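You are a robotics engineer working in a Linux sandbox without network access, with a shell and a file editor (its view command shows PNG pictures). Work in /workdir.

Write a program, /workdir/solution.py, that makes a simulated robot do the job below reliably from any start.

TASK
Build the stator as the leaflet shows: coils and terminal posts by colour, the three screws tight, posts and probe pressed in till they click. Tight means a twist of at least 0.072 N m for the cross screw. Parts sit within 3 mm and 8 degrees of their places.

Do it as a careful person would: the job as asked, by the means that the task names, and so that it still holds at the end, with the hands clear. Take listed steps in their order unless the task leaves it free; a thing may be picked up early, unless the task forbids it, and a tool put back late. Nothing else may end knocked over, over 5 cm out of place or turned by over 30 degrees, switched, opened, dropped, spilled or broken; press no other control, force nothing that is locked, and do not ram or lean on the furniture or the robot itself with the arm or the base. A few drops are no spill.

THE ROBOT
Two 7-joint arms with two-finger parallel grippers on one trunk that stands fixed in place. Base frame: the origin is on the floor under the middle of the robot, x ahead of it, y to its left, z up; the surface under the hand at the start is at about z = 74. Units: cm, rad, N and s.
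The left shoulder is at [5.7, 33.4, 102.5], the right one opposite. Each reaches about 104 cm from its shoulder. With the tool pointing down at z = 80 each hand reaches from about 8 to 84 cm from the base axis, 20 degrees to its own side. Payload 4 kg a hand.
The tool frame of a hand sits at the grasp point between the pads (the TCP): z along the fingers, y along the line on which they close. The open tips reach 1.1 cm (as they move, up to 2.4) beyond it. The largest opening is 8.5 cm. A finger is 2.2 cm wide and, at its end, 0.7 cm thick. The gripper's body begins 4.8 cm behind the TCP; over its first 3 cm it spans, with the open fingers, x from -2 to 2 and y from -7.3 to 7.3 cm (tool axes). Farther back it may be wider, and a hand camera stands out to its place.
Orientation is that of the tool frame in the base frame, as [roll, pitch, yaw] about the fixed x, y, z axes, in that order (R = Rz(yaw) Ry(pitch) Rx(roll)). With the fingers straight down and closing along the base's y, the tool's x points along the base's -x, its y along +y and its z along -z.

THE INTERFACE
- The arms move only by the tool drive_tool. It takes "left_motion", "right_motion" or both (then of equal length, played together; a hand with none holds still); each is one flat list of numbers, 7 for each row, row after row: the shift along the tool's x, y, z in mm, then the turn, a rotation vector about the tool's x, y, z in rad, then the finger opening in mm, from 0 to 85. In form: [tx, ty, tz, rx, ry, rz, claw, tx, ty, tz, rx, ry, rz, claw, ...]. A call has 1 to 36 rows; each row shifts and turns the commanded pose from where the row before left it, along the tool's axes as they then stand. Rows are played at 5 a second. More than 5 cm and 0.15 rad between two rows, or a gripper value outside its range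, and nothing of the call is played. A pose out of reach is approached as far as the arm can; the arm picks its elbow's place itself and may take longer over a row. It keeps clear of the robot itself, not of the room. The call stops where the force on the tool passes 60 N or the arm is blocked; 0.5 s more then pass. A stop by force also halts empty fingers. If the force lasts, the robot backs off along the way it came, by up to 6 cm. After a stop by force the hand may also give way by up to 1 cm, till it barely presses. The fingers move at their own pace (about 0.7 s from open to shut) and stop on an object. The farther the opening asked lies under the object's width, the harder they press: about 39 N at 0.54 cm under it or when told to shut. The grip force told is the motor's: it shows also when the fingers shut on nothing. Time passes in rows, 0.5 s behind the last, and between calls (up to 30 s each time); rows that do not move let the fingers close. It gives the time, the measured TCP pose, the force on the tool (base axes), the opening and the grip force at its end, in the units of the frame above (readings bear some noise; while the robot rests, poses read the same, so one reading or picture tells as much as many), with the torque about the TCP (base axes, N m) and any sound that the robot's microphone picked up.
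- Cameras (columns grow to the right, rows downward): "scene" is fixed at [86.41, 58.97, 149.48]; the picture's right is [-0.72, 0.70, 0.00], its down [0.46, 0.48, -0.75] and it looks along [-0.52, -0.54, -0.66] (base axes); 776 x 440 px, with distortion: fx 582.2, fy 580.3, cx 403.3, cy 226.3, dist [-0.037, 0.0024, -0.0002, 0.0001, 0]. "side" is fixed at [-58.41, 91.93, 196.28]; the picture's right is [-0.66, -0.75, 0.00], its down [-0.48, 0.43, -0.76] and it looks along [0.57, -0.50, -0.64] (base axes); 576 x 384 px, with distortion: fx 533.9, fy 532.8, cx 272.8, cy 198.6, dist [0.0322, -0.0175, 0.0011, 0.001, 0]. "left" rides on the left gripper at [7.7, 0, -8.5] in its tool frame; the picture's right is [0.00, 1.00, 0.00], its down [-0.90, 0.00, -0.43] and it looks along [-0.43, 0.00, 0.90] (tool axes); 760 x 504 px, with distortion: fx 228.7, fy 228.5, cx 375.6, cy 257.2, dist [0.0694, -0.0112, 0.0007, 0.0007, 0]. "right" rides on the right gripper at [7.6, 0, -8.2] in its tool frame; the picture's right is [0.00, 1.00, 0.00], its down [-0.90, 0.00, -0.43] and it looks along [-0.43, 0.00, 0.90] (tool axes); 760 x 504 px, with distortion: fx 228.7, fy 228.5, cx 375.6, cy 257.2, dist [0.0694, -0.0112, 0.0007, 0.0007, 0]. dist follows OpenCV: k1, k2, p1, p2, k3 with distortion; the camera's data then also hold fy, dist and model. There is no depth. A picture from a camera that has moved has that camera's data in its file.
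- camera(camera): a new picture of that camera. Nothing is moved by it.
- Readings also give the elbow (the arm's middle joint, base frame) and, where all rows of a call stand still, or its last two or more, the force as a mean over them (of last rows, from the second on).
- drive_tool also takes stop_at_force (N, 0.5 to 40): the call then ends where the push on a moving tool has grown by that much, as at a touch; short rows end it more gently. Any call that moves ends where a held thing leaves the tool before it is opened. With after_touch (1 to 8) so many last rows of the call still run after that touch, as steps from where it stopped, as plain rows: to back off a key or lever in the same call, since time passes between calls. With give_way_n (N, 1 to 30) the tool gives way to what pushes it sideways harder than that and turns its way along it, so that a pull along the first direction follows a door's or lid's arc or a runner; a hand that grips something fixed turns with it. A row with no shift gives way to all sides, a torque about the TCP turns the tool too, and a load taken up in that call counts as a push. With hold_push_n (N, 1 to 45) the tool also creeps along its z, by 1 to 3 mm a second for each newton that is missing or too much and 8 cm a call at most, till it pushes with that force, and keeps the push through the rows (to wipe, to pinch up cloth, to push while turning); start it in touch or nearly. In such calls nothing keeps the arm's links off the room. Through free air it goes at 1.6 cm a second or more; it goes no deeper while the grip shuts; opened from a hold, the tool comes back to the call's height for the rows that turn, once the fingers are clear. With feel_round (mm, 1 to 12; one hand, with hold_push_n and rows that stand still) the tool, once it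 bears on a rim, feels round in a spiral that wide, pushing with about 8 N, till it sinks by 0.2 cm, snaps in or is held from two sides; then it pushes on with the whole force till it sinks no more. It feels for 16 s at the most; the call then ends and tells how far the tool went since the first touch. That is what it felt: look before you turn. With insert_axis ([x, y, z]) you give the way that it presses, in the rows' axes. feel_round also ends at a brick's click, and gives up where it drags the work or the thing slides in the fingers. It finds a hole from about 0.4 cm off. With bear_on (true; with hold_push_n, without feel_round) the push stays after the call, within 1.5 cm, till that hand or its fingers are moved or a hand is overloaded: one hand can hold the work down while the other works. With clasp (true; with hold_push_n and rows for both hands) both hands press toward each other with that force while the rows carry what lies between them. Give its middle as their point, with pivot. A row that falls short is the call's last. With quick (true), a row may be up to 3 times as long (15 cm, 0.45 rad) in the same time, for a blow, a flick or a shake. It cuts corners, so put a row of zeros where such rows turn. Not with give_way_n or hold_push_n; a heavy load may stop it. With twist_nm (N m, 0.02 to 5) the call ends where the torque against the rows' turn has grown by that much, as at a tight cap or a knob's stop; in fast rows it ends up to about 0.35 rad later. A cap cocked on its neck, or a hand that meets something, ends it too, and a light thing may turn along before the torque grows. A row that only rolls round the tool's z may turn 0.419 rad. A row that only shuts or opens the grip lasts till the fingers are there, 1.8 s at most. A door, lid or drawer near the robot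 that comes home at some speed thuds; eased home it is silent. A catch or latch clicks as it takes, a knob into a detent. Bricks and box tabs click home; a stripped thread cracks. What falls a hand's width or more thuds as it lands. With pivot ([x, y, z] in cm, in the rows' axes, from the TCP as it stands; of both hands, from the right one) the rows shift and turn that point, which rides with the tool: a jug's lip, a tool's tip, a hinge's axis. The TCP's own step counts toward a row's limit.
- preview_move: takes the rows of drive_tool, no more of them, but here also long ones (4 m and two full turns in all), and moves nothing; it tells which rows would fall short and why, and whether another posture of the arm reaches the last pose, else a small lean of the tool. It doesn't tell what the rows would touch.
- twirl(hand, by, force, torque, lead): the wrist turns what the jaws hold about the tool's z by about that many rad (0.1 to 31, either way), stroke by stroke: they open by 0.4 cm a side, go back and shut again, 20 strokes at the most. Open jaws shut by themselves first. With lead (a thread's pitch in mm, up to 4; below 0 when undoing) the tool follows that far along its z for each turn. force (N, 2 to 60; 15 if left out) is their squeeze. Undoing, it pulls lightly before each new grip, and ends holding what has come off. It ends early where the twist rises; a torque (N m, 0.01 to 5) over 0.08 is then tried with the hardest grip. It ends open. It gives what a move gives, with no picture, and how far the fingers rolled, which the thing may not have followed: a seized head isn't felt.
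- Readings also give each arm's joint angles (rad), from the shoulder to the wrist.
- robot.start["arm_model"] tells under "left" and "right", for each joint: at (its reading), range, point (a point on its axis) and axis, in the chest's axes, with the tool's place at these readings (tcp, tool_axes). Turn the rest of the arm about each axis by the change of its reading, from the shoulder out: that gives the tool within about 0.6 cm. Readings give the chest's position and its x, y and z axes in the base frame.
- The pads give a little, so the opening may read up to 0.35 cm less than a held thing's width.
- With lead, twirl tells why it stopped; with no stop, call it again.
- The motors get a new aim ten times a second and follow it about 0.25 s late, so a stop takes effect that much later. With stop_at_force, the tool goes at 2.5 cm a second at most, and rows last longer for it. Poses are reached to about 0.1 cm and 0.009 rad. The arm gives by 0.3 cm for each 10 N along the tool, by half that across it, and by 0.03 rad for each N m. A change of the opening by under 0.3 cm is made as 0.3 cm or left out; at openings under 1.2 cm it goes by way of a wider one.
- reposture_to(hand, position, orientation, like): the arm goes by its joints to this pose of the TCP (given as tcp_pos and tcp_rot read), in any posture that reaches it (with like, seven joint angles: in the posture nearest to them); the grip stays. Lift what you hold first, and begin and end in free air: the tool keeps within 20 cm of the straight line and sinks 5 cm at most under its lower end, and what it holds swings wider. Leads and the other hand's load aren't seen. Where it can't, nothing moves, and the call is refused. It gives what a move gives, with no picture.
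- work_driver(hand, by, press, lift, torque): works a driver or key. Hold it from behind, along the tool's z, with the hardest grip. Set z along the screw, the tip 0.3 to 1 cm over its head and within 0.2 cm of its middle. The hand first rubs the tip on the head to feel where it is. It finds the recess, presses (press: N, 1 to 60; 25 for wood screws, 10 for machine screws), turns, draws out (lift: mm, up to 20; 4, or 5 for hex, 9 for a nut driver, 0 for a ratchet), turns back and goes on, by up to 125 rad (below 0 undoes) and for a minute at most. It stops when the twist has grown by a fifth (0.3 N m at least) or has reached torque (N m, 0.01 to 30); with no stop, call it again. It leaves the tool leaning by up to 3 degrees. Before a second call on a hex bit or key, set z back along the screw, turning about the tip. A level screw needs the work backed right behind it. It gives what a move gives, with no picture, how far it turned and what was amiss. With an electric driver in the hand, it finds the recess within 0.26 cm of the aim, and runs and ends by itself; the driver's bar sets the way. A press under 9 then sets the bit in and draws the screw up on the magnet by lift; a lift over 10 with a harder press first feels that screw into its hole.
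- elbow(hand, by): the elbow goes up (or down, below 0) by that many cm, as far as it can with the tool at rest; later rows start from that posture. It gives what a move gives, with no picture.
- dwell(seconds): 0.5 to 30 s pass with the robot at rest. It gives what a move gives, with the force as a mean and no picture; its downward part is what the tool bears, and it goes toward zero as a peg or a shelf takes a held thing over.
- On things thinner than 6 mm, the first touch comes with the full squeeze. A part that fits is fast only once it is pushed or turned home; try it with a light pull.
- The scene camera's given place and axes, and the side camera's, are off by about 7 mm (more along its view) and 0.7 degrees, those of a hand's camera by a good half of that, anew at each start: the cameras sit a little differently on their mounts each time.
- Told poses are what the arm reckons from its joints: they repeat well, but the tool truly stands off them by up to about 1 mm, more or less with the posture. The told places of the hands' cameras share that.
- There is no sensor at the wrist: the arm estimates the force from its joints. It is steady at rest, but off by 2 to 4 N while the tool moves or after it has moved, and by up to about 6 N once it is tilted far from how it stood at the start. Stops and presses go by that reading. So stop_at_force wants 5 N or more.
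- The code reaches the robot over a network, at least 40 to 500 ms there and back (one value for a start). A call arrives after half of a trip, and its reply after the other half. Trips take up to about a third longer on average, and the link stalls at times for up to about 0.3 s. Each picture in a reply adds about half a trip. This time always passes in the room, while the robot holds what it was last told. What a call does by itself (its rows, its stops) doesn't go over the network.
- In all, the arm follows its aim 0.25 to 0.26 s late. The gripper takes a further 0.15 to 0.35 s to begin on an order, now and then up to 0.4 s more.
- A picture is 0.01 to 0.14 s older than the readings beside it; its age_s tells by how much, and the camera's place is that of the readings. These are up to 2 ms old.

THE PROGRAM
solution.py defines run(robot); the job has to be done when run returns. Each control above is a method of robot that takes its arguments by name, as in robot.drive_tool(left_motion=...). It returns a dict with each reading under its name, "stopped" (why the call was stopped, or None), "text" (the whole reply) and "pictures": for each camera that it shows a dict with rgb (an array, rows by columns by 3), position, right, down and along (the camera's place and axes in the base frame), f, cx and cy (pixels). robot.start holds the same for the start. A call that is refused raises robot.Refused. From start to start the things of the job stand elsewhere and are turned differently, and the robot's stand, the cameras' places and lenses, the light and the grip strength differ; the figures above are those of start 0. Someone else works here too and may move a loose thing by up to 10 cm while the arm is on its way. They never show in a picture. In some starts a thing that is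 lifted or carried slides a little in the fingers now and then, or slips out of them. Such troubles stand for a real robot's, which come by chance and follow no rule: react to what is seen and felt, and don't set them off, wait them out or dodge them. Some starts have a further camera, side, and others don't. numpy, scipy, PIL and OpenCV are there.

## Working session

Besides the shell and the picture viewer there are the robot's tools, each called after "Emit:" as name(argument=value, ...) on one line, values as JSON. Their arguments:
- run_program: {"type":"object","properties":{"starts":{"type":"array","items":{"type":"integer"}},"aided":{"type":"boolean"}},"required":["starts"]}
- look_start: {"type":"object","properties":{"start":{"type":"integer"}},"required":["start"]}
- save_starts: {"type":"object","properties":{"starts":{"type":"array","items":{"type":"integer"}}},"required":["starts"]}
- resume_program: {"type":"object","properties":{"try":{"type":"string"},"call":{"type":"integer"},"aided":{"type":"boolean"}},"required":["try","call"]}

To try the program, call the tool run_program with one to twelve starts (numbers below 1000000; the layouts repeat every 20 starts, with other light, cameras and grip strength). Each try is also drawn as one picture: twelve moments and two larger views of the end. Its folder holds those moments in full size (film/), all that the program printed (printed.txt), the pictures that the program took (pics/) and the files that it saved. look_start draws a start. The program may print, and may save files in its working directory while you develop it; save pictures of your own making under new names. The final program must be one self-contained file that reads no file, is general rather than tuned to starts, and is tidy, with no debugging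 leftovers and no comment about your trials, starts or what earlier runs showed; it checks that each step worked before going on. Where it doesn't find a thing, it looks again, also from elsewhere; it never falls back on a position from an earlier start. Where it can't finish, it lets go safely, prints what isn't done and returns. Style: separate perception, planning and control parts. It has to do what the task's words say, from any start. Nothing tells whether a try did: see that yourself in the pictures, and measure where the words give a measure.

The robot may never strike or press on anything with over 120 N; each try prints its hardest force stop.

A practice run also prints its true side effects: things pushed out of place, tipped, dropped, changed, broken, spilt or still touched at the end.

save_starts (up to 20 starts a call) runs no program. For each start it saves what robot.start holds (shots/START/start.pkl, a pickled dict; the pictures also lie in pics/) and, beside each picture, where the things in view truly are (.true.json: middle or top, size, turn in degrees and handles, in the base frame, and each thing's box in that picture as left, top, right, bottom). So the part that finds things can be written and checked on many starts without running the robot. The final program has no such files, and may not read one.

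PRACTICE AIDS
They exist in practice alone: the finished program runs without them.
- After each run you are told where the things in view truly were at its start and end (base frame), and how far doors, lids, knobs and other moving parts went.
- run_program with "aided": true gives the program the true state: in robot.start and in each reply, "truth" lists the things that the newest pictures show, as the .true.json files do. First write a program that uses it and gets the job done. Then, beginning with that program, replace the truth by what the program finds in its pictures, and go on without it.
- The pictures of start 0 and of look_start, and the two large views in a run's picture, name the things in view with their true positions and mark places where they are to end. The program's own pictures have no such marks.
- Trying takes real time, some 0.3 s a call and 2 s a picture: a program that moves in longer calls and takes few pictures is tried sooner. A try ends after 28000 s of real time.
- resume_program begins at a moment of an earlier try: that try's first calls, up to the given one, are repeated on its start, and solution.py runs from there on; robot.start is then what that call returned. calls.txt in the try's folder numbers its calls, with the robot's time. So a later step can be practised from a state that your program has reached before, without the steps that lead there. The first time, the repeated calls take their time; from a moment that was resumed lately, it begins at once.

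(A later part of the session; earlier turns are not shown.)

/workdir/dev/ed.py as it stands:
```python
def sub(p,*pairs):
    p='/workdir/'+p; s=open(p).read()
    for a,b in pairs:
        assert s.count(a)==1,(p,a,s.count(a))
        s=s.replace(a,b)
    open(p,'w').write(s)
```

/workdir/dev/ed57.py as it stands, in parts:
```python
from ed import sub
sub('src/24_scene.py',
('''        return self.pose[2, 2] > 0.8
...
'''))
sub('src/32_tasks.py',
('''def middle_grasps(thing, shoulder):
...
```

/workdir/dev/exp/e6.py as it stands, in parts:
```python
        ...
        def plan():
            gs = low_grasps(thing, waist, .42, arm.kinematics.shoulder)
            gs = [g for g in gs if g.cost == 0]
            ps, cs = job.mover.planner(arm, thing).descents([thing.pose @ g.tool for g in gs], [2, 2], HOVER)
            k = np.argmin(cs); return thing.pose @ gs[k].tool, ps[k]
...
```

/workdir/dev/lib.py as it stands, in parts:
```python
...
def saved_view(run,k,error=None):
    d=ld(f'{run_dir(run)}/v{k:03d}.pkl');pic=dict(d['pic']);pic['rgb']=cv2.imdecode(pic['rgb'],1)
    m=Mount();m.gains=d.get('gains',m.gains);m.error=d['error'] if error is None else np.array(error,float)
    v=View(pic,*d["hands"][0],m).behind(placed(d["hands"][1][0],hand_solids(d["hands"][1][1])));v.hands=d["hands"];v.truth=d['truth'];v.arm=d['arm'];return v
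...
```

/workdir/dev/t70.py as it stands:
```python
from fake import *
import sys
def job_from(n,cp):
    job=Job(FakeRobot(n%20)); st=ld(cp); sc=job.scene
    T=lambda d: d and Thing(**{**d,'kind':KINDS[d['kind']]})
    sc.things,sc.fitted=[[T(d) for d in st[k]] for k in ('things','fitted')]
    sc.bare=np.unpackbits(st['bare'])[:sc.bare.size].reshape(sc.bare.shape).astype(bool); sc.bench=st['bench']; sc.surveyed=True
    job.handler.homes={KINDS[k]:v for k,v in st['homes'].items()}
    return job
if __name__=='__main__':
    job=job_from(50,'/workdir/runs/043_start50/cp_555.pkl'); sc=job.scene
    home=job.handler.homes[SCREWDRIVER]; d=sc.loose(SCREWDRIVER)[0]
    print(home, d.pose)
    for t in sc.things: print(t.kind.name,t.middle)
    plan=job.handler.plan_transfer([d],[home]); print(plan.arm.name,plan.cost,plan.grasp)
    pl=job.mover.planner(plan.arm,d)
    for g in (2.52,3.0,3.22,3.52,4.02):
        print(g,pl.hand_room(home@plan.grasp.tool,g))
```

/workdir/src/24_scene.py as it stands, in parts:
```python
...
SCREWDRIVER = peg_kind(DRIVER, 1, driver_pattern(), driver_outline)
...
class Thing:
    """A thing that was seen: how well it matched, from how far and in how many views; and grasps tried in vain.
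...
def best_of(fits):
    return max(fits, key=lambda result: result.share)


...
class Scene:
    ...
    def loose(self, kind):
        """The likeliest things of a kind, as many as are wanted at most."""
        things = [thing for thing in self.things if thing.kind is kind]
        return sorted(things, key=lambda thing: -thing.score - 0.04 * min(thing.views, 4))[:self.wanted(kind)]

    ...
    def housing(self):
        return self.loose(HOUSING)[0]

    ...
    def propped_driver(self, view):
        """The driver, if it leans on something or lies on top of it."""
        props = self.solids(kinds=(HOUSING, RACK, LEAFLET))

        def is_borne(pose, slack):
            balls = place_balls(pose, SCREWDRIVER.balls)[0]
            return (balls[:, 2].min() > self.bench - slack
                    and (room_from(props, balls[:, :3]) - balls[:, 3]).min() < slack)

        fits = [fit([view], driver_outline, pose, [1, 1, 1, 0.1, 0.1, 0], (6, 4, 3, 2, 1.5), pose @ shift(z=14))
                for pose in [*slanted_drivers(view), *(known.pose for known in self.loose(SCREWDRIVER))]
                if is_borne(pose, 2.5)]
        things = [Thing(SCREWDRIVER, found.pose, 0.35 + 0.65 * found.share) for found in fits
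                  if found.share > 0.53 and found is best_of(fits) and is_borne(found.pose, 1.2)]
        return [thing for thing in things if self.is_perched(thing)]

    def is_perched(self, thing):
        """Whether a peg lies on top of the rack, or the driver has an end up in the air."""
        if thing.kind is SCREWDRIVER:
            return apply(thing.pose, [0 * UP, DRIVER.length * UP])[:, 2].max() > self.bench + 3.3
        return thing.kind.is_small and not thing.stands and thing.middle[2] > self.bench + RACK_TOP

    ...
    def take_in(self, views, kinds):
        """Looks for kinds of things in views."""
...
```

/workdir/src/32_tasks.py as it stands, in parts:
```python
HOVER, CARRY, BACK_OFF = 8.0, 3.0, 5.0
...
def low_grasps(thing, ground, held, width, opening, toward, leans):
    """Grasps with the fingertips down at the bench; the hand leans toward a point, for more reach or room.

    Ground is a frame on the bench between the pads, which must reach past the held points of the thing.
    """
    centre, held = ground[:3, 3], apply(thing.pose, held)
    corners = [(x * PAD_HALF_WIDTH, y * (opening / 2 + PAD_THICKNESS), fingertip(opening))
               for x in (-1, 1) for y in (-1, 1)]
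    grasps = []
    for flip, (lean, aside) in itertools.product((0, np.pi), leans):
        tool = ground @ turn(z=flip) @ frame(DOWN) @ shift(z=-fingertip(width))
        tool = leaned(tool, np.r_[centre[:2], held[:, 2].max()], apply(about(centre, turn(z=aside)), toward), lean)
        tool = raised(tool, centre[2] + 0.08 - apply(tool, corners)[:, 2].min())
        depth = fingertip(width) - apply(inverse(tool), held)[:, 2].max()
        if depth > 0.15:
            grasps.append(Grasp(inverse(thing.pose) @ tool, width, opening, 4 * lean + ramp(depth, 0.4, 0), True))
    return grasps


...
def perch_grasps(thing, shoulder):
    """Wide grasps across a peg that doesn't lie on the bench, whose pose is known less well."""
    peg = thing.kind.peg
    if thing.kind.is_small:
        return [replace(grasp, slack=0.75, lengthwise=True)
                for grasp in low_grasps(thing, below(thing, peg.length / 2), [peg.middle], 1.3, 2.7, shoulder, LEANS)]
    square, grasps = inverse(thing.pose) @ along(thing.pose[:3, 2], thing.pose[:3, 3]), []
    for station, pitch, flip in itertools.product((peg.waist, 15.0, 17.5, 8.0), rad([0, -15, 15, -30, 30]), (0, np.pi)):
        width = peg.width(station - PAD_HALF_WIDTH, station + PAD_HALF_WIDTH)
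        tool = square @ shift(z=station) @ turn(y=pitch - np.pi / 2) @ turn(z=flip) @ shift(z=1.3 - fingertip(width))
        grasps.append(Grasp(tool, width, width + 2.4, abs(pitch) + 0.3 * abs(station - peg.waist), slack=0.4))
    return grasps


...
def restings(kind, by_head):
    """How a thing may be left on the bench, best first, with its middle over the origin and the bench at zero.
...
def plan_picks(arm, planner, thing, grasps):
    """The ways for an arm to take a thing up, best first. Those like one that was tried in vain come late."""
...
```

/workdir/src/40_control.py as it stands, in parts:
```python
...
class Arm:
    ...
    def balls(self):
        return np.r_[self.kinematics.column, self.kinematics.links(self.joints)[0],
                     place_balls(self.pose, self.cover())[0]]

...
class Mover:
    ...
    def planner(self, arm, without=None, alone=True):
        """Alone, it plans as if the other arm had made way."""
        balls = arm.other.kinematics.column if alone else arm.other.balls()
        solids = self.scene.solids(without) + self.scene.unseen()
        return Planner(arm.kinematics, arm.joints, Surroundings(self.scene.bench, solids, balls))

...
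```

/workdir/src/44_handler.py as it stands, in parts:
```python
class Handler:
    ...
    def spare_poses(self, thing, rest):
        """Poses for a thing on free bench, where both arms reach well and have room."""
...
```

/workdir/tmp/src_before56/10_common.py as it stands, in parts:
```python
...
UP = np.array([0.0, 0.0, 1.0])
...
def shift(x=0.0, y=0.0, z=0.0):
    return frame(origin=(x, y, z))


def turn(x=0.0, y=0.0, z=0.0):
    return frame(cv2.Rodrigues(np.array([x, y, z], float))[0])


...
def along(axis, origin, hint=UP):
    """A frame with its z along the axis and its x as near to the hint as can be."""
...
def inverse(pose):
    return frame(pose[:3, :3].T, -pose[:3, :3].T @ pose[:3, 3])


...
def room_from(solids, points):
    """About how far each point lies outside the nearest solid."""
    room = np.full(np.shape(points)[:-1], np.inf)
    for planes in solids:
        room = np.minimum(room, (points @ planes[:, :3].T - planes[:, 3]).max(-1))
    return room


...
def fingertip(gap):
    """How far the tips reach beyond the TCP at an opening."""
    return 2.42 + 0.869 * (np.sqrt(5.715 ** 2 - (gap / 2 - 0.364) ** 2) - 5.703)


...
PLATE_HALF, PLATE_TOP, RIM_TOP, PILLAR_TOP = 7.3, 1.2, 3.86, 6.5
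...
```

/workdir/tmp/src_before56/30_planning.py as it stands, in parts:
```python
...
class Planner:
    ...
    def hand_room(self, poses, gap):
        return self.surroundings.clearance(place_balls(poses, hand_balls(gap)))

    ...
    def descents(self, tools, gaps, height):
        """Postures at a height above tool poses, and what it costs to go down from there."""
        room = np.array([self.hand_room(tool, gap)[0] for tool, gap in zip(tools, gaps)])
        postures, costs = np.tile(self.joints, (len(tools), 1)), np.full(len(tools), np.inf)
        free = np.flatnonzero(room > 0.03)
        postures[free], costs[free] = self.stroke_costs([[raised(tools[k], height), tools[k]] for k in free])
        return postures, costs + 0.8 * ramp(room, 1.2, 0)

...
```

```bash
cd /workdir; cat src/50_job.py
```

```text
# ======================================================================================
# The job
# ======================================================================================

TRIES, PATIENCE = 8, 1500.0
PRESS_FORCES = (20, 28, 36, 45)
TIGHT, THREAD_TURN, THREAD_LENGTH = 0.15, 38.0, 0.5


def nudge(count):
    """Nothing at the first try, then small shifts to all sides."""
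    return shift(*polar(0.13 * min(count, 1), 2.4 * count))


class Job:
    """The leaflet's steps. Each can be begun anew after a setback."""

    def __init__(self, robot):
        self.rig, self.scene = Rig(robot), Scene()
        self.mover = Mover(self.rig, self.scene)
        self.lookout = Lookout(self.mover)
        self.handler = Handler(self.lookout)
        self.pegs, self.clicks_before, self.turned = {}, {}, Counter()

    def steps(self):
        steps = [("finding the parts", self.lookout.survey)]
        steps += [(f"{colour} coils", partial(self.fit_coils, colour)) for colour in POCKETS]
        steps.append(("ring", self.fit_ring))
        steps += [(f"screw {k}", partial(self.fit_screw, hole)) for k, hole in enumerate(SCREW_HOLES, 1)]
        steps += [(f"tightening screw {k}", partial(self.tighten, hole)) for k, hole in enumerate(SCREW_HOLES, 1)]
        steps.append(("laying the screwdriver down", self.lay_driver_down))
        steps += [(hole.kind.name, partial(self.fit_till_click, hole)) for hole in CLICK_HOLES]
        return steps + [("putting the screwdriver back", self.put_back_driver)]

    def attempt(self, name, work):
        """Tells whether a step gets done within its tries. Things are sought for as long as patience lasts."""
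        self.lookout.deadline = self.rig.clock + PATIENCE
        for _ in range(TRIES):
            try:
                work()
                return True
            except Setback as setback:
                print(f"{name}: {setback}")
                note("SETBACK", name, setback)
                self.recover(setback)
                if isinstance(setback, Missing):
                    break
        return False

    def recover(self, setback):
        """Empties the hands and looks at what may have changed."""
        lost = None
        for count in range(5):
            lost = setback.thing if isinstance(setback, Lost) else lost
            try:
                for arm in self.rig.arms:
                    if arm.load and count > 1:
                        lost = self.handler.shed(arm)
                self.handler.free_hands()
                if lost:
                    self.lookout.follow(lost)
                if self.scene.loose(HOUSING):
                    self.lookout.review_housing()
                return
            except Setback as another:
                note("SETBACK in recovery", another)
                setback = another

    def finish(self):
        """Lets go of what is still held, low over the bench if there's no better way, and clears the hands."""
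        for arm in self.rig.arms:
            with contextlib.suppress(Setback):
                if arm.load:
                    self.handler.shed(arm)
        for arm in self.rig.arms:
            with contextlib.suppress(Setback):
                self.mover.park(arm)

    # ---- Coils and ring ----

    def fit_coils(self, colour):
        seats = [upright(0, 0, COIL_SEAT, angle) for angle in POCKETS[colour]]
        while self.scene.wanted(COILS[colour]):
            free = [seat for seat in seats if not any(np.allclose(seat, part.pose) for part in self.scene.fitted)]
            self.set_in(COILS[colour], free, self.lower_coil)

    def fit_ring(self):
        if self.scene.wanted(RING):
            self.set_in(RING, [shift(z=PILLAR_TOP)], self.lower_ring)

    def bring(self, kind, seats):
        """Holds a part above one of its seats. One that has toppled or is out of the way is set up anew first."""
        for _ in range(8):
            things, housing = self.lookout.find(kind), self.scene.housing
            goals = [housing.pose @ seat for seat in seats]
            plan = self.handler.plan_transfer([thing for thing in things if thing.stands], goals, housing)
            if not plan:
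                self.handler.restage(things)
            elif self.handler.pick(plan):
                self.mover.send(plan.arm, raised(plan.arm.tool_for(goals[plan.goal]), HOVER), plan.last)
                return plan
        raise Setback(f"the {kind.name} couldn't be picked up")

    def set_in(self, kind, seats, lower):
        """Lowers a part into a seat and sees that it lies there, even if it fell; else it is lifted and tried again."""
        plan = self.bring(kind, seats)
        arm, seat = plan.arm, seats[plan.goal]
        for count in range(7):
            above = raised(arm.tool_for(self.scene.housing.pose @ seat), HOVER)
            with contextlib.suppress(Lost):
                view = arm.look()
                self.lookout.check_load(arm, view)
                self.lookout.check_housing(arm, view)
                if lower(arm, self.scene.housing.pose @ seat @ nudge(count)):
                    self.handler.let_go(arm, 0.5)
            if not arm.load:
                arm.rise(above[2, 3] - arm.pose[2, 3])
                found = self.lookout.check_seat(arm, kind, seat)
                self.scene.fitted.append(Thing(kind, seat))
                if found is None:
                    return
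                grasp = replace(plan.grasp, opening=plan.grasp.width + 0.8)
                arm.grip(grasp.opening)
                self.mover.send(arm, raised(found @ grasp.tool, HOVER))
                if not self.handler.take(arm, Thing(kind, found), grasp):
                    raise Setback(f"the {kind.name} sits badly and can't be gripped")
                self.scene.fitted.pop()
            arm.rise(above[2, 3] - arm.pose[2, 3])
        raise Setback(f"the {kind.name} won't go into its place")

    @staticmethod
    def lower_coil(arm, pose):
        """Tells whether it gets into its pocket. A fingertip may meet the next coil; then it falls the last bit."""
        entry, tool = arm.tool_for(pose @ shift(x=-0.1)), arm.tool_for(pose @ shift(x=0.03))
        arm.glide(raised(entry, HOVER - 1))
        arm.settle(raised(entry, HOVER - 1))
        arm.glide(raised(entry, 1.75), 0.5, stop_at_force=8)
        note("entered", (arm.pose - entry)[:3, 3], arm.force)
        if arm.pose[2, 3] - tool[2, 3] > 2.05:
            return False
        arm.glide(raised(tool, 1.7), 0.3, stop_at_force=8)
        arm.glide(raised(tool, -0.3), 0.3, stop_at_force=7)
        note("lowered", (arm.pose - tool)[:3, 3], arm.force)
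        return True

    @staticmethod
    def lower_ring(arm, pose):
        """Tells whether it gets down over the coils' pins."""
        height = arm.touch(arm.tool_for(pose), 1.5, -0.3)
        note("lowered", (arm.pose - arm.tool_for(pose))[:3, 3], arm.force)
        return height < 0.5

    # ---- Screws, posts and probe ----

    def insert(self, hole):
        """Stands a peg in its hole. One that slips away right above may have fallen in."""
        peg, holds = hole.kind.peg, []
        hover = max(hole.depth, peg.length - peg.neck) + 2
        for arm, lean in itertools.product(self.rig.arms, rad([0, 8, -8, 16, -16])):
            head = head_grasp(peg, lean)
            tools = [self.scene.seat(hole) @ grasp.tool for grasp in spun(head)]
            cost = head.cost + plan_stance(arm, self.mover.planner(arm), tools, head.width + 0.6, hover).cost
            holds += [(arm, replace(head, cost=cost))] if np.isfinite(cost) else []
        arm = self.handler.take_by_head(hole.kind, holds)
        tools = [self.scene.seat(hole) @ grasp.tool for grasp in spun(Grasp(inverse(arm.load.pose), 0, 0), 24)]
        stance = plan_stance(arm, self.mover.planner(arm), tools, arm.gap + 0.6, hover)
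        self.clicks_before[hole] = self.rig.clicks
        try:
            self.mover.go_over(stance, hover)
            self.find_hole(arm, hole, hover)
            self.handler.let_go(arm, 0.6)
        except Lost as lost:
            if distance(lost.thing.middle, self.scene.seat(hole)[:3, 3]) > 4:
                raise
        self.pegs[hole] = Thing(hole.kind, inverse(self.scene.housing.pose) @ self.scene.seat(hole))
        self.scene.fitted.append(self.pegs[hole])
        arm.rise(max(stance.tool[2, 3] + hover - arm.pose[2, 3], 0))

    def find_hole(self, arm, hole, hover):
        for count in range(2):
            self.lookout.check_housing(arm, arm.look())
            note_truth(self.rig, arm.held)
            seat = self.scene.seat(hole) @ nudge(count)
            tool = arm.tool_for(along(UP, seat[:3, 3], arm.held.pose[:3, 0]))
            if self.lower_peg(arm, tool, hole.depth):
                return
            arm.rise(tool[2, 3] + hover - arm.pose[2, 3])
        raise Setback(f"the {hole.kind.name} won't go into its hole")

    @staticmethod
    def lower_peg(arm, tool, depth):
        """Feels it into its hole, and tells whether it comes to bear deep in there."""
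        height = arm.touch(tool, depth + 0.6, -0.8)
        note("inserted", (arm.pose - tool)[:3, 3], arm.force)
        if height < -0.7:
            return False
        hemmed_in = "held from two sides" in (arm.push(8, 3, feel_round=4)["stopped"] or "")
        note("felt", (arm.pose - tool)[:3, 3], arm.force)
        highest, play = (depth - 0.15, 0.65) if hemmed_in else (depth / 2, 0.35)
        return -0.7 < arm.pose[2, 3] - tool[2, 3] < highest and distance(arm.pose[:3, 3], tool[:3, 3]) < play

    def finger_on(self, hole):
        """Sets shut fingertips on the head of a peg, which is first put into its hole. Gives the arm."""
        if hole not in self.pegs:
            self.insert(hole)
        top, proud = apply(self.scene.seat(hole), hole.kind.peg.length * UP), 0.15
        stance = self.mover.handiest(plan_poke(arm, self.mover.planner(arm), top + proud * UP, fingertip(0) * UP, 0,
                                               hole.depth + 2) for arm in self.rig.arms)
        self.mover.go_over(stance, hole.depth + 2)
        stance.arm.grip(0)
        height = stance.arm.touch(stance.tool, hole.depth + 0.3, -0.9) + proud
        note("head at", hole.kind.name, round(height, 2), stance.arm.force, round(stance.cost, 2))
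        if height < -0.55:
            self.scene.fitted.remove(self.pegs.pop(hole))
            raise Lost(Thing(hole.kind, self.scene.seat(hole)))
        return stance.arm

    def fit_screw(self, hole):
        self.finger_on(hole).rise(3)

    def fit_till_click(self, hole):
        arm = self.finger_on(hole)
        for force in PRESS_FORCES:
            if self.rig.clicks == self.clicks_before[hole]:
                arm.push(force, 12, give_way_n=2)
                note("pushed", force, arm.pose[:3, 3], arm.force)
        arm.rise(3)
        if self.rig.clicks == self.clicks_before[hole]:
            raise Setback(f"the {hole.kind.name} didn't click")

    # ---- The screwdriver ----

    def head_of(self, hole):
        """The top of a screw, as far as it has been driven."""
        sunk = THREAD_LENGTH * min(self.turned[hole] / THREAD_TURN, 1)
        return apply(self.scene.housing.pose, hole.tip + (PILLAR_TOP + SCREW.length - sunk) * UP)

    def take_driver(self, holes):
        """Gets the driver into the hand that can hold it most upright over some screws."""
        head, holds = head_grasp(DRIVER, 0), []
        for arm in self.rig.arms:
            cost = max(plan_poke(arm, self.mover.planner(arm), self.head_of(hole), inverse(head.tool)[:3, 3],
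                                 head.width, 2.5).cost for hole in holes)
            holds += [(arm, replace(head, cost=cost))] if np.isfinite(cost) else []
        return self.handler.take_by_head(SCREWDRIVER, holds)

    def gauge_driver(self, arm):
        """Finds the driver's tip over free bench, and sets the driver straight where it has tipped in the grip."""
        def costs(spots):
            return distance(spots, arm.pose[:3, 3]) + 18 * self.scene.risk(spots + DRIVER.length / 2 * UP)

        for spot in self.mover.over_bare_bench(arm, arm.load.pose[:3, 3], 2 * CARRY, costs):
            for straighten in (False, True):
                if not self.find_tip(arm, spot, straighten):
                    break
                if abs(arm.load.pose[0, 3]) < 0.8:
                    return
        raise Setback("the screwdriver doesn't sit straight in the hand")

    @staticmethod
    def find_tip(arm, spot, straighten=False):
        """Finds the tip's depth by touch and its offset by sight. While it rests, the hand can move over it."""
        height = arm.touch(shift(*spot - arm.held.pose[:3, 3]) @ arm.pose, 1.5, -1.5)
        arm.load.pose = shift(z=height) @ arm.load.pose
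        if straighten:
            goal = arm.pose @ shift(x=arm.load.pose[0, 3])
            arm.drive([arm.pose] * 2 + between(arm.pose, goal, 8) + [goal] * 2, hold_push_n=8)
            arm.load.pose = along(-UP, arm.load.pose[2, 3] * UP, arm.load.pose[:3, 0])
        arm.rise(3)
        found = bit_in_view(arm.look(), arm.load.pose)
        note("bit", round(height, 2), round(found.share, 2), found.pose[:3, 3], arm.gap)
        if found.share > 0.65:
            arm.load.pose = found.pose
        return found.share > 0.65 and abs(height) < 1.3

    def set_driver_on(self, arm, hole):
        """Holds the driver's tip just over a screw's head. Gives False if it has slid out so far that it touches."""
        tip = arm.load.pose[:3, 3]
        stance = plan_poke(arm, self.mover.planner(arm), self.head_of(hole), tip, arm.gap, 2.5)
        self.mover.go_over(stance, 2.5)
        self.lookout.check_housing(arm, arm.look())
        tool = shift(*(self.head_of(hole) + 0.6 * UP - apply(stance.tool, tip))) @ stance.tool
        if arm.glide(tool, 1.0, stop_at_force=9)["stopped"]:
            arm.load.pose = shift(z=arm.held.pose[2, 3] - self.head_of(hole)[2]) @ arm.load.pose
            arm.rise(3)
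            return False
        arm.settle(tool)
        note("aim", arm.held.pose[:3, 3], "lean", round(np.degrees(angle_between(arm.pose[:3, 2], -UP)), 1), arm.joints)
        note_truth(self.rig, Thing(SCREWS, self.scene.seat(hole)))
        return True

    def drive_screw(self, arm, hole):
        """Tells whether the screw has twice in a row resisted the twist."""
        resisted = 0
        for _ in range(8):
            reply = self.rig.call("work_driver", hand=arm.name, by=60, press=10, lift=4, torque=TIGHT)
            self.turned[hole] += reply.get("turned") or 0
            resisted = resisted + 1 if "twist" in (reply["stopped"] or "") else 0
            if resisted == 2 or reply["stopped"] and not resisted:
                break
        arm.rise(2)
        return resisted == 2

    def driver_hand(self):
        """The arm that holds the driver ready for work, or None."""
        return next((arm for arm in self.rig.arms if arm.load and arm.load.kind is SCREWDRIVER and arm.holds_head),
                    None)

    def tighten(self, hole):
        """A screw that resists before it has been run down is tried a second time, with the driver set on anew."""
        if not self.driver_hand():
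            self.handler.free_hands()
            self.take_driver(SCREW_HOLES[SCREW_HOLES.index(hole):])
        arm, proofs = self.driver_hand(), 0
        for _ in range(6):
            self.gauge_driver(arm)
            for _ in range(2):
                if not self.set_driver_on(arm, hole):
                    break
                if self.drive_screw(arm, hole):
                    proofs += 1
                    if proofs == 2 or self.turned[hole] > 0.6 * THREAD_TURN:
                        return
        raise Setback("the screw doesn't get tight")

    def driver_places(self):
        """Where the driver lay, and right beside that."""
        return [shift(*way) @ self.handler.homes[SCREWDRIVER] for way in [0 * UP, *circle(1.0, 4, 0)]]

    def lay_driver_down(self):
        if self.driver_hand():
            self.handler.put_down(self.handler.pass_back(self.driver_hand()), self.driver_places())
        self.handler.free_hands()

    def put_back_driver(self):
        home = Thing(SCREWDRIVER, self.handler.homes[SCREWDRIVER])
        for _ in range(6):
            driver = self.lookout.find(SCREWDRIVER)[0]
            if not self.lookout.inspect(driver):
                continue
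            angle = angle_between(driver.pose[:3, 2], home.pose[:3, 2])
            note("driver home", round(distance(driver.middle, home.middle), 2), round(angle, 2))
            if distance(driver.middle, home.middle) < 3.5 and angle < 0.35:
                return
            if not self.handler.move(driver, self.driver_places()):
                self.handler.restage([driver])
        raise Setback("the screwdriver isn't back in its place")


def run(robot):
    job = Job(robot)
    steps = job.steps()
    steps = restore(job, steps)
    while steps and job.attempt(*steps[0]):
        steps.pop(0)
        checkpoint(job, steps)
    job.finish()
    print("Not done: " + ", ".join(name for name, _ in steps) if steps else "The stator is built.")
```

```bash
cd /workdir/dev; cat > t88.py <<'E'
from t70 import *
run='/workdir/runs/056_start81'
job=job_from(81,run+'/cp_399.pkl'); sc=job.scene; sc.strays.add(SCREWDRIVER)
v=saved_view(run,69); sc.take_in([v],[SCREWDRIVER]); d=sc.loose(SCREWDRIVER)[0]
print(d.pose, sc.is_perched(d), sc.housing.middle)
for arm in job.rig.arms:
    pl=job.mover.planner(arm,d); gs=perch_grasps(d,arm.kinematics.shoulder)
    print(arm.name, arm.pose[:3,3])
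    for g in gs[::2]:
        t=d.pose@g.tool
        print(t[:3,3].round(1), t[:3,2].round(2), round(g.width,2), pl.hand_room(t,g.opening).round(2), pl.descents([t],[g.opening],HOVER)[1])
    picks=plan_picks(arm,pl,d,gs); print(len(picks))
goals=job.handler.spare_poses(d,restings(d.kind,False)[0]); print(len(goals)); print(goals[:,:3,3][:5])
E
OMP_NUM_THREADS=1 python t88.py; cat ../src/40_control.py
```

```text
[[-0.504 -0.13   0.854 37.878]
 [ 0.028 -0.991 -0.134 10.418]
 [ 0.863 -0.044  0.502 73.884]
 [ 0.     0.     0.     1.   ]] True [57.347 10.542 73.995]
left [ 47.21  27.05 105.01]
[47.9  8.8 81. ] [ 0.5  -0.08 -0.86] 2.72 [1.82] [0.444]
[48.1  8.8 81.1] [ 0.26 -0.04 -0.97] 2.72 [1.9] [0.306]
[47.6  8.9 80.8] [ 0.7  -0.11 -0.71] 2.72 [1.91] [0.882]
[48.4  8.8 81.1] [ 0. -0. -1.] 2.72 [1.73] [0.245]
[47.5  8.9 80.6] [ 0.86 -0.13 -0.5 ] 2.72 [1.96] [inf]
[50.2  8.5 82.3] [ 0.5  -0.08 -0.86] 3.24 [-0.32] [inf]
[50.4  8.4 82.4] [ 0.26 -0.04 -0.97] 3.24 [-0.26] [inf]
[50.   8.5 82.1] [ 0.7  -0.11 -0.71] 3.24 [-0.19] [inf]
[50.7  8.4 82.4] [ 0. -0. -1.] 3.24 [-0.14] [inf]
[49.8  8.5 81.9] [ 0.86 -0.13 -0.5 ] 3.24 [-0.13] [inf]
[52.3  8.1 83.5] [ 0.5  -0.08 -0.86] 3.24 [-0.92] [inf]
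[52.6  8.1 83.7] [ 0.26 -0.04 -0.97] 3.24 [-0.8] [inf]
[52.1  8.2 83.4] [ 0.7  -0.11 -0.71] 3.24 [-0.9] [inf]
[52.8  8.1 83.7] [ 0. -0. -1.] 3.24 [-0.63] [inf]
[52.   8.2 83.2] [ 0.86 -0.13 -0.5 ] 3.24 [-0.67] [inf]
[44.2  9.4 78.9] [ 0.5  -0.08 -0.86] 0.54 [3.44] [0.579]
[44.4  9.4 79. ] [ 0.26 -0.04 -0.97] 0.54 [3.53] [0.406]
[43.9  9.5 78.7] [ 0.7  -0.11 -0.71] 0.54 [3.42] [inf]
[44.7  9.3 79. ] [ 0. -0. -1.] 0.54 [3.09] [0.257]
[43.7  9.5 78.5] [ 0.86 -0.13 -0.5 ] 0.54 [3.48] [inf]
14
right [ 43.69 -14.27 105.94]
[47.9  8.8 81. ] [ 0.5  -0.08 -0.86] 2.72 [1.82] [0.314]
[48.1  8.8 81.1] [ 0.26 -0.04 -0.97] 2.72 [1.9] [0.253]
[47.6  8.9 80.8] [ 0.7  -0.11 -0.71] 2.72 [1.91] [0.4]
[48.4  8.8 81.1] [ 0. -0. -1.] 2.72 [1.73] [0.244]
[47.5  8.9 80.6] [ 0.86 -0.13 -0.5 ] 2.72 [1.96] [0.486]
[50.2  8.5 82.3] [ 0.5  -0.08 -0.86] 3.24 [-0.32] [inf]
[50.4  8.4 82.4] [ 0.26 -0.04 -0.97] 3.24 [-0.26] [inf]
[50.   8.5 82.1] [ 0.7  -0.11 -0.71] 3.24 [-0.19] [inf]
[50.7  8.4 82.4] [ 0. -0. -1.] 3.24 [-0.14] [inf]
[49.8  8.5 81.9] [ 0.86 -0.13 -0.5 ] 3.24 [-0.13] [inf]
[52.3  8.1 83.5] [ 0.5  -0.08 -0.86] 3.24 [-0.92] [inf]
[52.6  8.1 83.7] [ 0.26 -0.04 -0.97] 3.24 [-0.8] [inf]
[52.1  8.2 83.4] [ 0.7  -0.11 -0.71] 3.24 [-0.9] [inf]
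[52.8  8.1 83.7] [ 0. -0. -1.] 3.24 [-0.63] [inf]
[52.   8.2 83.2] [ 0.86 -0.13 -0.5 ] 3.24 [-0.67] [inf]
[44.2  9.4 78.9] [ 0.5  -0.08 -0.86] 0.54 [3.44] [0.35]
[44.4  9.4 79. ] [ 0.26 -0.04 -0.97] 0.54 [3.53] [0.266]
[43.9  9.5 78.7] [ 0.7  -0.11 -0.71] 0.54 [3.42] [0.451]
[44.7  9.3 79. ] [ 0. -0. -1.] 0.54 [3.09] [0.246]
[43.7  9.5 78.5] [ 0.86 -0.13 -0.5 ] 0.54 [3.48] [0.577]
19
30
[[ 33.817  -9.     74.586]
 [ 38.908 -17.819  74.586]
 [ 49.092 -17.819  74.586]
 [ 54.183  -9.     74.586]
 [ 49.092  -0.181  74.586]]


# ======================================================================================
# Control: the arms' moves
# ======================================================================================

class Rig:
    """The robot's two arms, kept up to date with every reply."""

    def __init__(self, robot):
        self.robot, self.clicks, self.clock = robot, 0, robot.start["clock"]
        chest = frame(np.array(robot.start["chest axes"]).T, robot.start["chest position"])
        self.left, self.right = (Arm(self, name, Kinematics(robot.start["arm_model"][name], chest))
                                 for name in ("left", "right"))
        self.arms = (self.left, self.right)
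        for arm in self.arms:
            arm.update(robot.start)
            arm.claw = min(arm.gap, WIDEST)

    def call(self, control, **arguments):
        """Uses a control, counts the clicks that are heard, and notices a load that is gone."""
        try:
            reply = getattr(self.robot, control)(**arguments)
        except self.robot.Refused as refusal:
            raise Refusal(str(refusal)) from refusal
        self.clicks += bool(re.search(r"heard:.*(snap|click)", reply["text"]))
        self.clock = reply.get("clock") or self.clock
        for arm in self.arms:
            arm.update(reply)
        for arm in self.arms:
            slipped = f"({arm.name} hand): the held thing left" in (reply["stopped"] or "")
            if arm.load and (slipped or arm.gap < arm.claw + 0.2):
                thing, arm.load = arm.held, None
                raise Lost(thing)
        return reply


class Arm:
    """One arm: its last readings, the opening last asked of it (claw), its load and its plain moves."""

    def __init__(self, rig, name, kinematics):
        self.rig, self.name, self.kinematics, self.mount = rig, name, kinematics, Mount()
        self.pose = self.joints = self.gap = self.claw = self.load = None

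    @property
    def other(self):
        return self.rig.right if self is self.rig.left else self.rig.left

    def update(self, reply):
        def reading(key):
            return np.array(reply[f"{self.name}_{key}"], float)

        if f"{self.name}_tcp_pos" in reply:
            self.pose = frame(Rotation.from_euler("xyz", reading("tcp_rot")).as_matrix(), reading("tcp_pos"))
            self.joints, self.gap = reading("joint angles"), float(reading("finger_gap"))

    @property
    def held(self):
        """The load, whose own pose is kept in the tool frame, in the base frame."""
        return Thing(self.load.kind, self.pose @ self.load.pose)

    @property
    def holds_head(self):
        return self.load.kind.peg is not None and self.load.pose[2, 2] < -0.8

    def tool_for(self, pose):
        """The tool's pose that brings the load to a pose."""
        return pose @ inverse(self.load.pose)

    def cover(self):
        """Balls that cover the hand and its load, in the tool frame."""
        loads = [place_balls(self.load.pose, self.load.kind.balls)[0]] if self.load else []
        return np.concatenate([hand_balls(self.gap)] + loads)

    def balls(self):
        return np.r_[self.kinematics.column, self.kinematics.links(self.joints)[0],
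                     place_balls(self.pose, self.cover())[0]]

    def look(self):
        picture = self.rig.call("camera", camera=self.name)["pictures"][self.name]
        view = View(picture, self.pose, self.gap, self.mount)
        return view.behind(placed(self.other.pose, hand_solids(self.other.gap)))

    def drive(self, poses, claw=None, **options):
        """Passes through poses, a row for each. Gives the last reply."""
        if claw is not None:
            self.claw = float(np.clip(claw, 0, WIDEST))
        rows = [[*(10 * (inverse(a) @ b)[:3, 3]), *rotation_between(a, b), 10 * self.claw]
                for a, b in zip([self.pose] + poses, poses)]
        for first in range(0, len(rows), 36):
            motion = [float(value) for row in rows[first:first + 36] for value in row]
            reply = self.rig.call("drive_tool", **{self.name + "_motion": motion}, **options)
            if reply["stopped"]:
                break
        return reply

    def glide(self, goal, pace=3.0, claw=None, **options):
        """Goes in a straight line, by at most pace in a row."""
        length, angle = apart(self.pose, goal)
        return self.drive(between(self.pose, goal, int(max(length / pace, angle / 0.12)) + 1), claw, **options)

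    def settle(self, goal, tolerance=0.06):
        """Takes out what is left between the tool's pose and a goal in free air."""
        for _ in range(2):
            length, angle = apart(self.pose, goal)
            if length < tolerance and angle < 0.012:
                break
            self.glide(goal, 1.0)

    def rise(self, height):
        self.glide(raised(self.pose, height), 2.0)

    def touch(self, tool, first, last, up=UP):
        """Feels its way down between two heights over a tool pose, and gives the height where that ends."""
        if not self.glide(shift(*first * up) @ tool, 1.0, stop_at_force=9)["stopped"]:
            self.settle(shift(*first * up) @ tool)
            self.glide(shift(*last * up) @ tool, 0.15, stop_at_force=6)
        return (self.pose - tool)[:3, 3] @ up

    def push(self, force, rows, **options):
        """Bears straight down with a force."""
        return self.drive([self.pose] * rows, hold_push_n=force, insert_axis=(-self.pose[2, :3]).tolist(), **options)

    def grip(self, claw):
        """Moves the fingers alone and gives the opening that they come to."""
        self.drive([self.pose] * 2, claw)
        return self.gap

    def close_on(self, grasp):
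        """Grips hard, and tells whether what the fingers found is as wide as expected."""
        doubt = 0.07 + 0.13 * grasp.width + grasp.slack
        if self.grip(grasp.width - doubt - 0.65) < grasp.width - doubt and grasp.reserve:
            note("DEEPER", self.gap)
            self.grip(grasp.width + 0.8)
            self.glide(self.pose @ shift(z=grasp.reserve + 0.1), 0.15, stop_at_force=6)
            self.grip(grasp.width - doubt - 0.65)
        return abs(self.gap - grasp.width) < doubt

    def hop(self, joints, goal=None, halvings=4):
        """Goes by the joints to a planned posture. A way that is refused is halved, and short bits are driven."""
        goal = self.kinematics.forward(joints)[2][0] if goal is None else goal
        with warnings.catch_warnings():
            warnings.simplefilter("ignore")
            angles = Rotation.from_matrix(goal[:3, :3]).as_euler("xyz")
        try:
            return self.rig.call("reposture_to", hand=self.name, position=goal[:3, 3].tolist(),
                                 orientation=angles.tolist(), like=joints.tolist())
        except Refusal:
            if not halvings or np.abs(joints - self.joints).max() < 0.3:
                return self.glide(goal, stop_at_force=15)
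        reply = self.hop((self.joints + joints) / 2, halvings=halvings - 1)
        return reply if reply["stopped"] else self.hop(joints, goal, halvings - 1)


class Mover:
    """Takes the arms about the bench without touching anything."""

    def __init__(self, rig, scene):
        self.rig, self.scene = rig, scene

    def planner(self, arm, without=None, alone=True):
        """Alone, it plans as if the other arm had made way."""
        balls = arm.other.kinematics.column if alone else arm.other.balls()
        solids = self.scene.solids(without) + self.scene.unseen()
        return Planner(arm.kinematics, arm.joints, Surroundings(self.scene.bench, solids, balls))

    @staticmethod
    def berth(arm):
        return shift(34, 47 * np.sign(arm.kinematics.shoulder[1]), 105) @ frame(DOWN)

    def is_parked(self, arm):
        return np.linalg.norm((arm.pose - self.berth(arm))[:3, 3]) < 6

    def handiest(self, plans):
        """The best of some plans, or None; it takes time to change arms."""
        return cheapest(replace(plan, cost=plan.cost + 0.3 * (not self.is_parked(plan.arm.other)))
                        for plan in plans if plan)

    def park(self, arm):
        pose = self.berth(arm)
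        if not self.is_parked(arm):
            poses = [pose @ turn(z=yaw) for yaw in np.arange(8) * np.pi / 4]
            postures, costs = self.planner(arm).postures(poses)
            self.travel(arm, poses[np.argmin(costs)], postures[np.argmin(costs)])

    def send(self, arm, pose, posture=None):
        """Travels once the other arm has made way."""
        self.park(arm.other)
        self.travel(arm, pose, posture)

    def go_over(self, stance, height):
        if stance is None or not np.isfinite(stance.cost):
            raise Setback("a place is out of reach")
        self.send(stance.arm, raised(stance.tool, height), stance.posture)

    def travel(self, arm, pose, posture=None):
        """Goes to a pose, straight where that is near and clear, else by the joints."""
        planner = self.planner(arm, alone=False)
        if posture is None:
            (posture,), (cost,) = planner.postures([pose])
            if not np.isfinite(cost):
                raise Setback("a place is out of reach")
        near = apart(arm.pose, pose)[0] < 12 and np.abs(posture - arm.joints).max() < 0.5
        for margin in (1.5 if arm.load else 2.5, 0.8, 0.0):
            straight = planner.line_is_clear(arm.pose, pose, arm.cover(), 0.6 * margin)
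            route = None if near and straight else planner.route(posture, arm.cover(), margin, self.drop_risk(arm))
            if route is not None:
                for joints in route[:-1]:
                    self.unhindered(arm.hop(joints))
                self.unhindered(arm.hop(posture, pose))
                break
            if straight:
                self.unhindered(arm.glide(pose))
                break
        if apart(arm.pose, pose)[0] > 1.5:
            raise Setback(f"the {arm.name} arm finds no way")

    def drop_risk(self, arm):
        """For an arm with a load, a function that tells how bad it would be to lose that at some tool poses."""
        return arm.load and (lambda tools: self.scene.risk(tools[:, :3, :3] @ arm.load.middle + tools[:, :3, 3]))

    def over_bare_bench(self, arm, tip, height, costs):
        """Holds a tip, given in the tool frame, at a height over one free spot after another, and yields each.

        Costs is a function that rates spots.
        """
        spots = self.scene.free_spots(5)
        remote = 3 * np.maximum(distance(spots, arm.kinematics.shoulder) - 62, 0)
        for spot in spots[np.argsort(costs(spots) + remote)[:60:12]]:
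            stance = plan_poke(arm, self.planner(arm), spot, tip, arm.gap, height)
            if np.isfinite(stance.cost):
                self.go_over(stance, height)
                yield spot

    def skim(self, arm, spots):
        """Takes the load straight and level to the first of some spots that has a clear way."""
        planner = self.planner(arm, alone=False)
        for spot in spots:
            goal = shift(*(spot - arm.held.middle)[:2]) @ arm.pose
            if planner.line_is_clear(arm.pose, goal, arm.cover(), 1.0):
                self.unhindered(arm.glide(goal))
                break

    @staticmethod
    def unhindered(reply):
        if reply["stopped"]:
            raise Setback("a move was stopped: " + reply["stopped"])
```

```bash
cd /workdir; grep -n "def along" -A10 src/10_common.py; grep -n "def lying" -A10 src/*.py; grep -n "def driver_outline" -A22 src/22_shapes.py; grep -n "^DRIVER" -A4 src/10_common.py; grep -n "def fit" -B2 -A28 src/20_views.py; grep -n "def refine" -A45 src/20_views.py
```

```text
67:def along(axis, origin, hint=UP):
68-    """A frame with its z along the axis and its x as near to the hint as can be."""
69-    z = unit(axis)
70-    if abs(z @ unit(hint)) > 0.999:
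71-        hint = np.roll(hint, 1)
72-    y = unit(np.cross(z, hint))
73-    return frame(np.c_[np.cross(y, z), y, z], origin)
74-
75-
76-def inverse(pose):
77-    return frame(pose[:3, :3].T, -pose[:3, :3].T @ pose[:3, 3])
src/22_shapes.py:245:def lying(peg):
src/22_shapes.py-246-    """A lying peg's pose in a frame on the bench below its middle, with x towards its head."""
src/22_shapes.py-247-    return shift(z=peg.height) @ turn(y=np.pi / 2 - peg.lean) @ shift(z=-peg.length / 2)
src/22_shapes.py-248-
src/22_shapes.py-249-
src/22_shapes.py-250-def peg_pattern(peg):
src/22_shapes.py-251-    marks, beside = [], []
src/22_shapes.py-252-    for first, last, radius, material in peg.sections:
src/22_shapes.py-253-        lengths = first + (last - first) * np.array([0.2, 0.5, 0.8])
src/22_shapes.py-254-        marks.append((material, [(0, y * radius, z) for z in lengths for y in (-0.5, 0, 0.5)]))
src/22_shapes.py-255-        beside += [(0, y * (radius + 0.35), lengths[1]) for y in (-1, 1)]
143:def driver_outline(eye):
144-    """The driver's edges, but for where it is pointed or rounded."""
145-    edges = peg_outline(DRIVER)(eye)
146-    heights = edges.points[:, 2]
147-    return edges[~np.any([(low < heights) & (heights < high)
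148-                          for low, high in ((-1, 0.5), (10.1, 11), (12.75, 14.8), (19.5, 21))], 0)]
149-
150-
151-def bit_outline(eye):
152-    """The end of the driver's shaft, which looks dark from the hand that holds it."""
153-    radius, toward = DRIVER.sections[0][2], np.arctan2(eye[1], eye[0])
154-    side = polar(radius, toward + np.pi / 2)
155-    return joined([line("dark", side + 0.6 * UP, side + 5 * UP, 12), line("dark", 5 * UP - side, 0.6 * UP - side, 12),
156-                   arc("dark", 0.5 * UP, radius, 8, toward - 0.8, toward + 0.8)])
157-
158-
159-def rack_outline(eye):
160-    corners = np.array([(1, 1, 0), (-1, 1, 0), (-1, -1, 0), (1, -1, 0)]) * [RACK_LENGTH / 2, RACK_WIDTH / 2, 0]
161-    corners[:, 2] = RACK_TOP
162-    sides = [line("pale", corners[k], corners[k + 1], 16) for k in (0, 2)]
163-    return joined(sides + [arc("dark", hole, 0.22, 8) for hole in RACK_HOLES])
164-
165-
240:DRIVER = Peg("screwdriver", ((0, 1.5, 0.27, "dark"), (1.5, 10.2, 0.27, "steel"), (10.2, 12.7, 1.33, "yellow"),
241-                             (12.7, 14.5, 1.36, "dark"), (14.5, 18.85, 1.62, "dark"), (18.85, 20.4, 1.68, "yellow")),
242-             12.3, 13.8, 1.17, rad(3.3))
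243-
244-
357-
358-
359:def fit(views, outline, pose, spreads, reaches=(5, 3, 2, 1.5), pivot=None):
360-    """Moves a pose, along and about the pivot's axes, till its outline fits the views."""
361-    pivot = shift(*pose[:3, 3]) if pivot is None else pivot
362-    rest = inverse(pivot) @ pose
363-    sightings = [(view, outline, lambda six, lead=inverse(view.camera) @ pivot: lead @ step(six) @ rest, True)
364-                 for view in views]
365-    six, share = refine(sightings, spreads, reaches)
366-    return Fit(pivot @ step(six) @ rest, share)
311:def refine(sightings, spreads, reaches, first=0.0):
312-    """Finds the numbers that lay outlines onto the edges in pictures.
313-
314-    A sighting is (view, outline, placing, hidden): placing maps the numbers to the outline's pose in the
315-    camera's frame, and hidden says whether hands can hide it. Spreads tell how far from zero the numbers
316-    may be, and first where to begin. Gives the numbers and the share of edge points that then fit.
317-    """
318-    spreads = np.asarray(spreads, float)
319-    free = np.flatnonzero(spreads)
320-    numbers, share = np.zeros(len(spreads)) + first, 0.0
321-    for reach in reaches:
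322-        slopes, offsets, weights = [], [], []
323-        for view, outline, placing, hidden in sightings:
324-            pose = placing(numbers)
325-            edges = outline(inverse(pose)[:3, 3])
326-            if hidden:
327-                edges = edges[view.sees(apply(view.camera @ pose, edges.points), 0.04)]
328-            if not len(edges.points):
329-                continue
330-            pixels = view.pixels(apply(pose, edges.points))
331-            tangents = unit(view.pixels(apply(pose, edges.points + 0.01 * edges.tangents)) - pixels)
332-            normals = tangents[:, ::-1] * [-1, 1]
333-            nudged = [view.pixels(apply(placing(numbers + 1e-4 * np.eye(len(numbers))[k]), edges.points))
334-                      for k in free]
335-            slopes.append(((np.array(nudged) - pixels) * normals).sum(2).T / 1e-4)
336-            offset, weight = find_edges(view, pixels, normals, edges.contrasts, reach)
337-            offsets.append(offset)
338-            weights.append(weight)
339-        if sum(map(len, offsets)) < 6:
340-            return numbers, 0.0
341-        slopes, offsets, weights = map(np.concatenate, (slopes, offsets, weights))
342-        prior, change = np.diag((0.7 / spreads[free]) ** 2), np.zeros(len(free))
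343-        for scale in np.geomspace(reach, 0.15 + 0.15 * reach, 8):
344-            robust = weights / (1 + ((offsets - slopes @ change) / scale) ** 2)
345-            system = slopes.T @ (slopes * robust[:, None]) + prior
346-            change = np.linalg.solve(system, slopes.T @ (robust * offsets) - prior @ numbers[free])
347-        numbers[free] += change
348-        share = np.mean(weights * (np.abs(offsets - slopes @ change) < 0.9))
349-    return numbers, share
350-
351-
352-@dataclass
353-class Fit:
354-    """A pose, and the share of an outline's points that lie on edges in it."""
355-    pose: np.ndarray
356-    share: float
```

```bash
cd /workdir/dev; cat > ed58.py <<'E'
from ed import sub
sub('src/24_scene.py',
('''        """The driver, if it leans on something or lies on top of it."""''','''        """The driver, if it has one end down and leans on something."""'''),
('''            return (balls[:, 2].min() > self.bench - slack
                    and (room_from(props, balls[:, :3]) - balls[:, 3]).min() < slack)
''','''            return (abs((balls[:, 2] - balls[:, 3]).min() - self.bench - PLATE_TOP) < slack
                    and (room_from(props, balls[:, :3]) - balls[:, 3]).min() < slack)
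'''),
('''        things = [Thing(SCREWDRIVER, found.pose, 0.35 + 0.65 * found.share) for found in fits
                  if found.share > 0.53 and found is best_of(fits) and is_borne(found.pose, 1.2)]
''','''        things = [Thing(SCREWDRIVER, along(found.pose[:3, 2], found.pose[:3, 3], -UP), 0.35 + 0.65 * found.share)
                  for found in fits if found.share > 0.53 and found is best_of(fits) and is_borne(found.pose, 1.2)]
'''))
sub('src/32_tasks.py',
('''    square, grasps = inverse(thing.pose) @ along(thing.pose[:3, 2], thing.pose[:3, 3]), []
''','''    grasps = []
'''),
('''        tool = square @ shift(z=station) @ turn(y=pitch - np.pi / 2) @ turn(z=flip) @ shift(z=1.3 - fingertip(width))
''','''        tool = shift(z=station) @ turn(y=pitch + np.pi / 2) @ turn(z=flip) @ shift(z=1.3 - fingertip(width))
'''))
E
python ed58.py; grep -n "PLATE_TOP" ../src/10_common.py; cat >> t87.py <<'E'
goals=job.handler.spare_poses(d,restings(d.kind,False)[0]); print(goals[plan.goal]@plan.grasp.tool, job.mover.planner(plan.arm,d).hand_room(goals[plan.goal]@plan.grasp.tool,plan.grasp.width+.5))
E
OMP_NUM_THREADS=1 python t87.py
```

```text
184:PLATE_HALF, PLATE_TOP, RIM_TOP, PILLAR_TOP = 7.3, 1.2, 3.86, 6.5
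56 2.1s | - 0.74 [27.  23.7 74.6] [46.9 19.3 75.8] | - 0.54 [57.9 17.9 74.6] [37.8 21.  75.8]
57 1.7s | - 0.60 [58.4 17.2 74.5] [38.4 21.1 75.7] | - 0.66 [27.1 23.9 74.6] [46.9 19.3 75.7] | - 0.59 [59.5 17.7 75.7] [39.3 20.2 76.9]
58 1.8s | - 0.75 [27.  23.7 74.5] [46.9 19.3 75.7]
59 1.5s | - 0.88 [58.4 -7.3 74.6] [38.1 -6.4 75.7]
61 1.1s | - 0.85 [58.4 -7.3 74.5] [38.1 -6.4 75.7]
63 1.3s | - 0.60 [37.2 10.5 74.6] [56.6  4.4 75.8] | - 0.61 [36.5 11.  75.8] [55.9  4.9 77. ]
66 2.8s | - 0.57 [34.2 11.4 74.6] [53.1  3.7 75.8] | - 0.58 [35.1 13.2 75.8] [52.8  3.  77. ]
67 1.6s | - 0.54 [39.3 10.4 74.6] [59.   5.1 75.8]
69 2.6s | - 0.63 [35.  10.2 74.5] [55.4 10.6 75.7] | - 0.64 [35.1  9.6 75.8] [55.5 10.2 77. ]
71 1.2s | - 0.63 [36.6 10.  74.6] [57.  10.6 75.8] | - 0.62 [36.4  9.7 75.8] [56.7  9.7 77. ]
78 1.7s | - 0.56 [34.2  7.8 74.6] [52.8 16.1 75.8]
98 2.8s | - 0.57 [63.7 -0.4 74.5] [44.8  7.2 75.7] | - 0.60 [35.1 12.3 74.6] [52.7  2.1 75.8] | - 0.60 [35.1 12.5 75.7] [53.6  3.9 76.9]
99 1.4s | - 0.55 [37.6 10.3 75.7] [57.7  7.  76.9]
101 2.9s | - 0.63 [34.4 11.2 74.6] [53.9  5.5 75.8] | - 0.59 [34.9 11.6 75.8] [54.3  5.7 77. ]
102 2.5s | - 0.55 [38.7  9.5 75.8] [59.   7.5 77. ]
105 1.6s | - 0.55 [33.9 10.9 75.8] [54.2 11.3 77. ]
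106 2.4s | P 0.72 [38.3  9.9 73.9] [55.3  7.6 84.9]
113 0.6s | - 0.67 [50.4 15.9 74.6] [42.9 -3.  75.8]
114 1.1s | - 0.57 [37.6  9.7 74.6] [56.8 16.5 75.7] | - 0.60 [37.8  8.8 75.8] [57.2 15.2 76.9]
115 3.7s | - 0.57 [36.3 16.1 74.6] [50.6  1.6 75.8] | - 0.60 [36.7 16.8 75.8] [51.2  2.5 77. ]
116 1.7s | - 0.55 [39.6 13.2 74.6] [57.7  3.9 75.8]
2.2148213386535645
right 0.8918935462741575 2.72 [[-1.    -0.03  -0.    47.417]
 [-0.03   1.    -0.     9.992]
 [ 0.     0.    -1.    77.506]
 [ 0.     0.     0.     1.   ]]
[[-1.    -0.     0.    48.1  ]
 [ 0.     1.    -0.    -7.   ]
 [ 0.     0.    -1.    76.303]
 [ 0.     0.     0.     1.   ]] [0.989]
```

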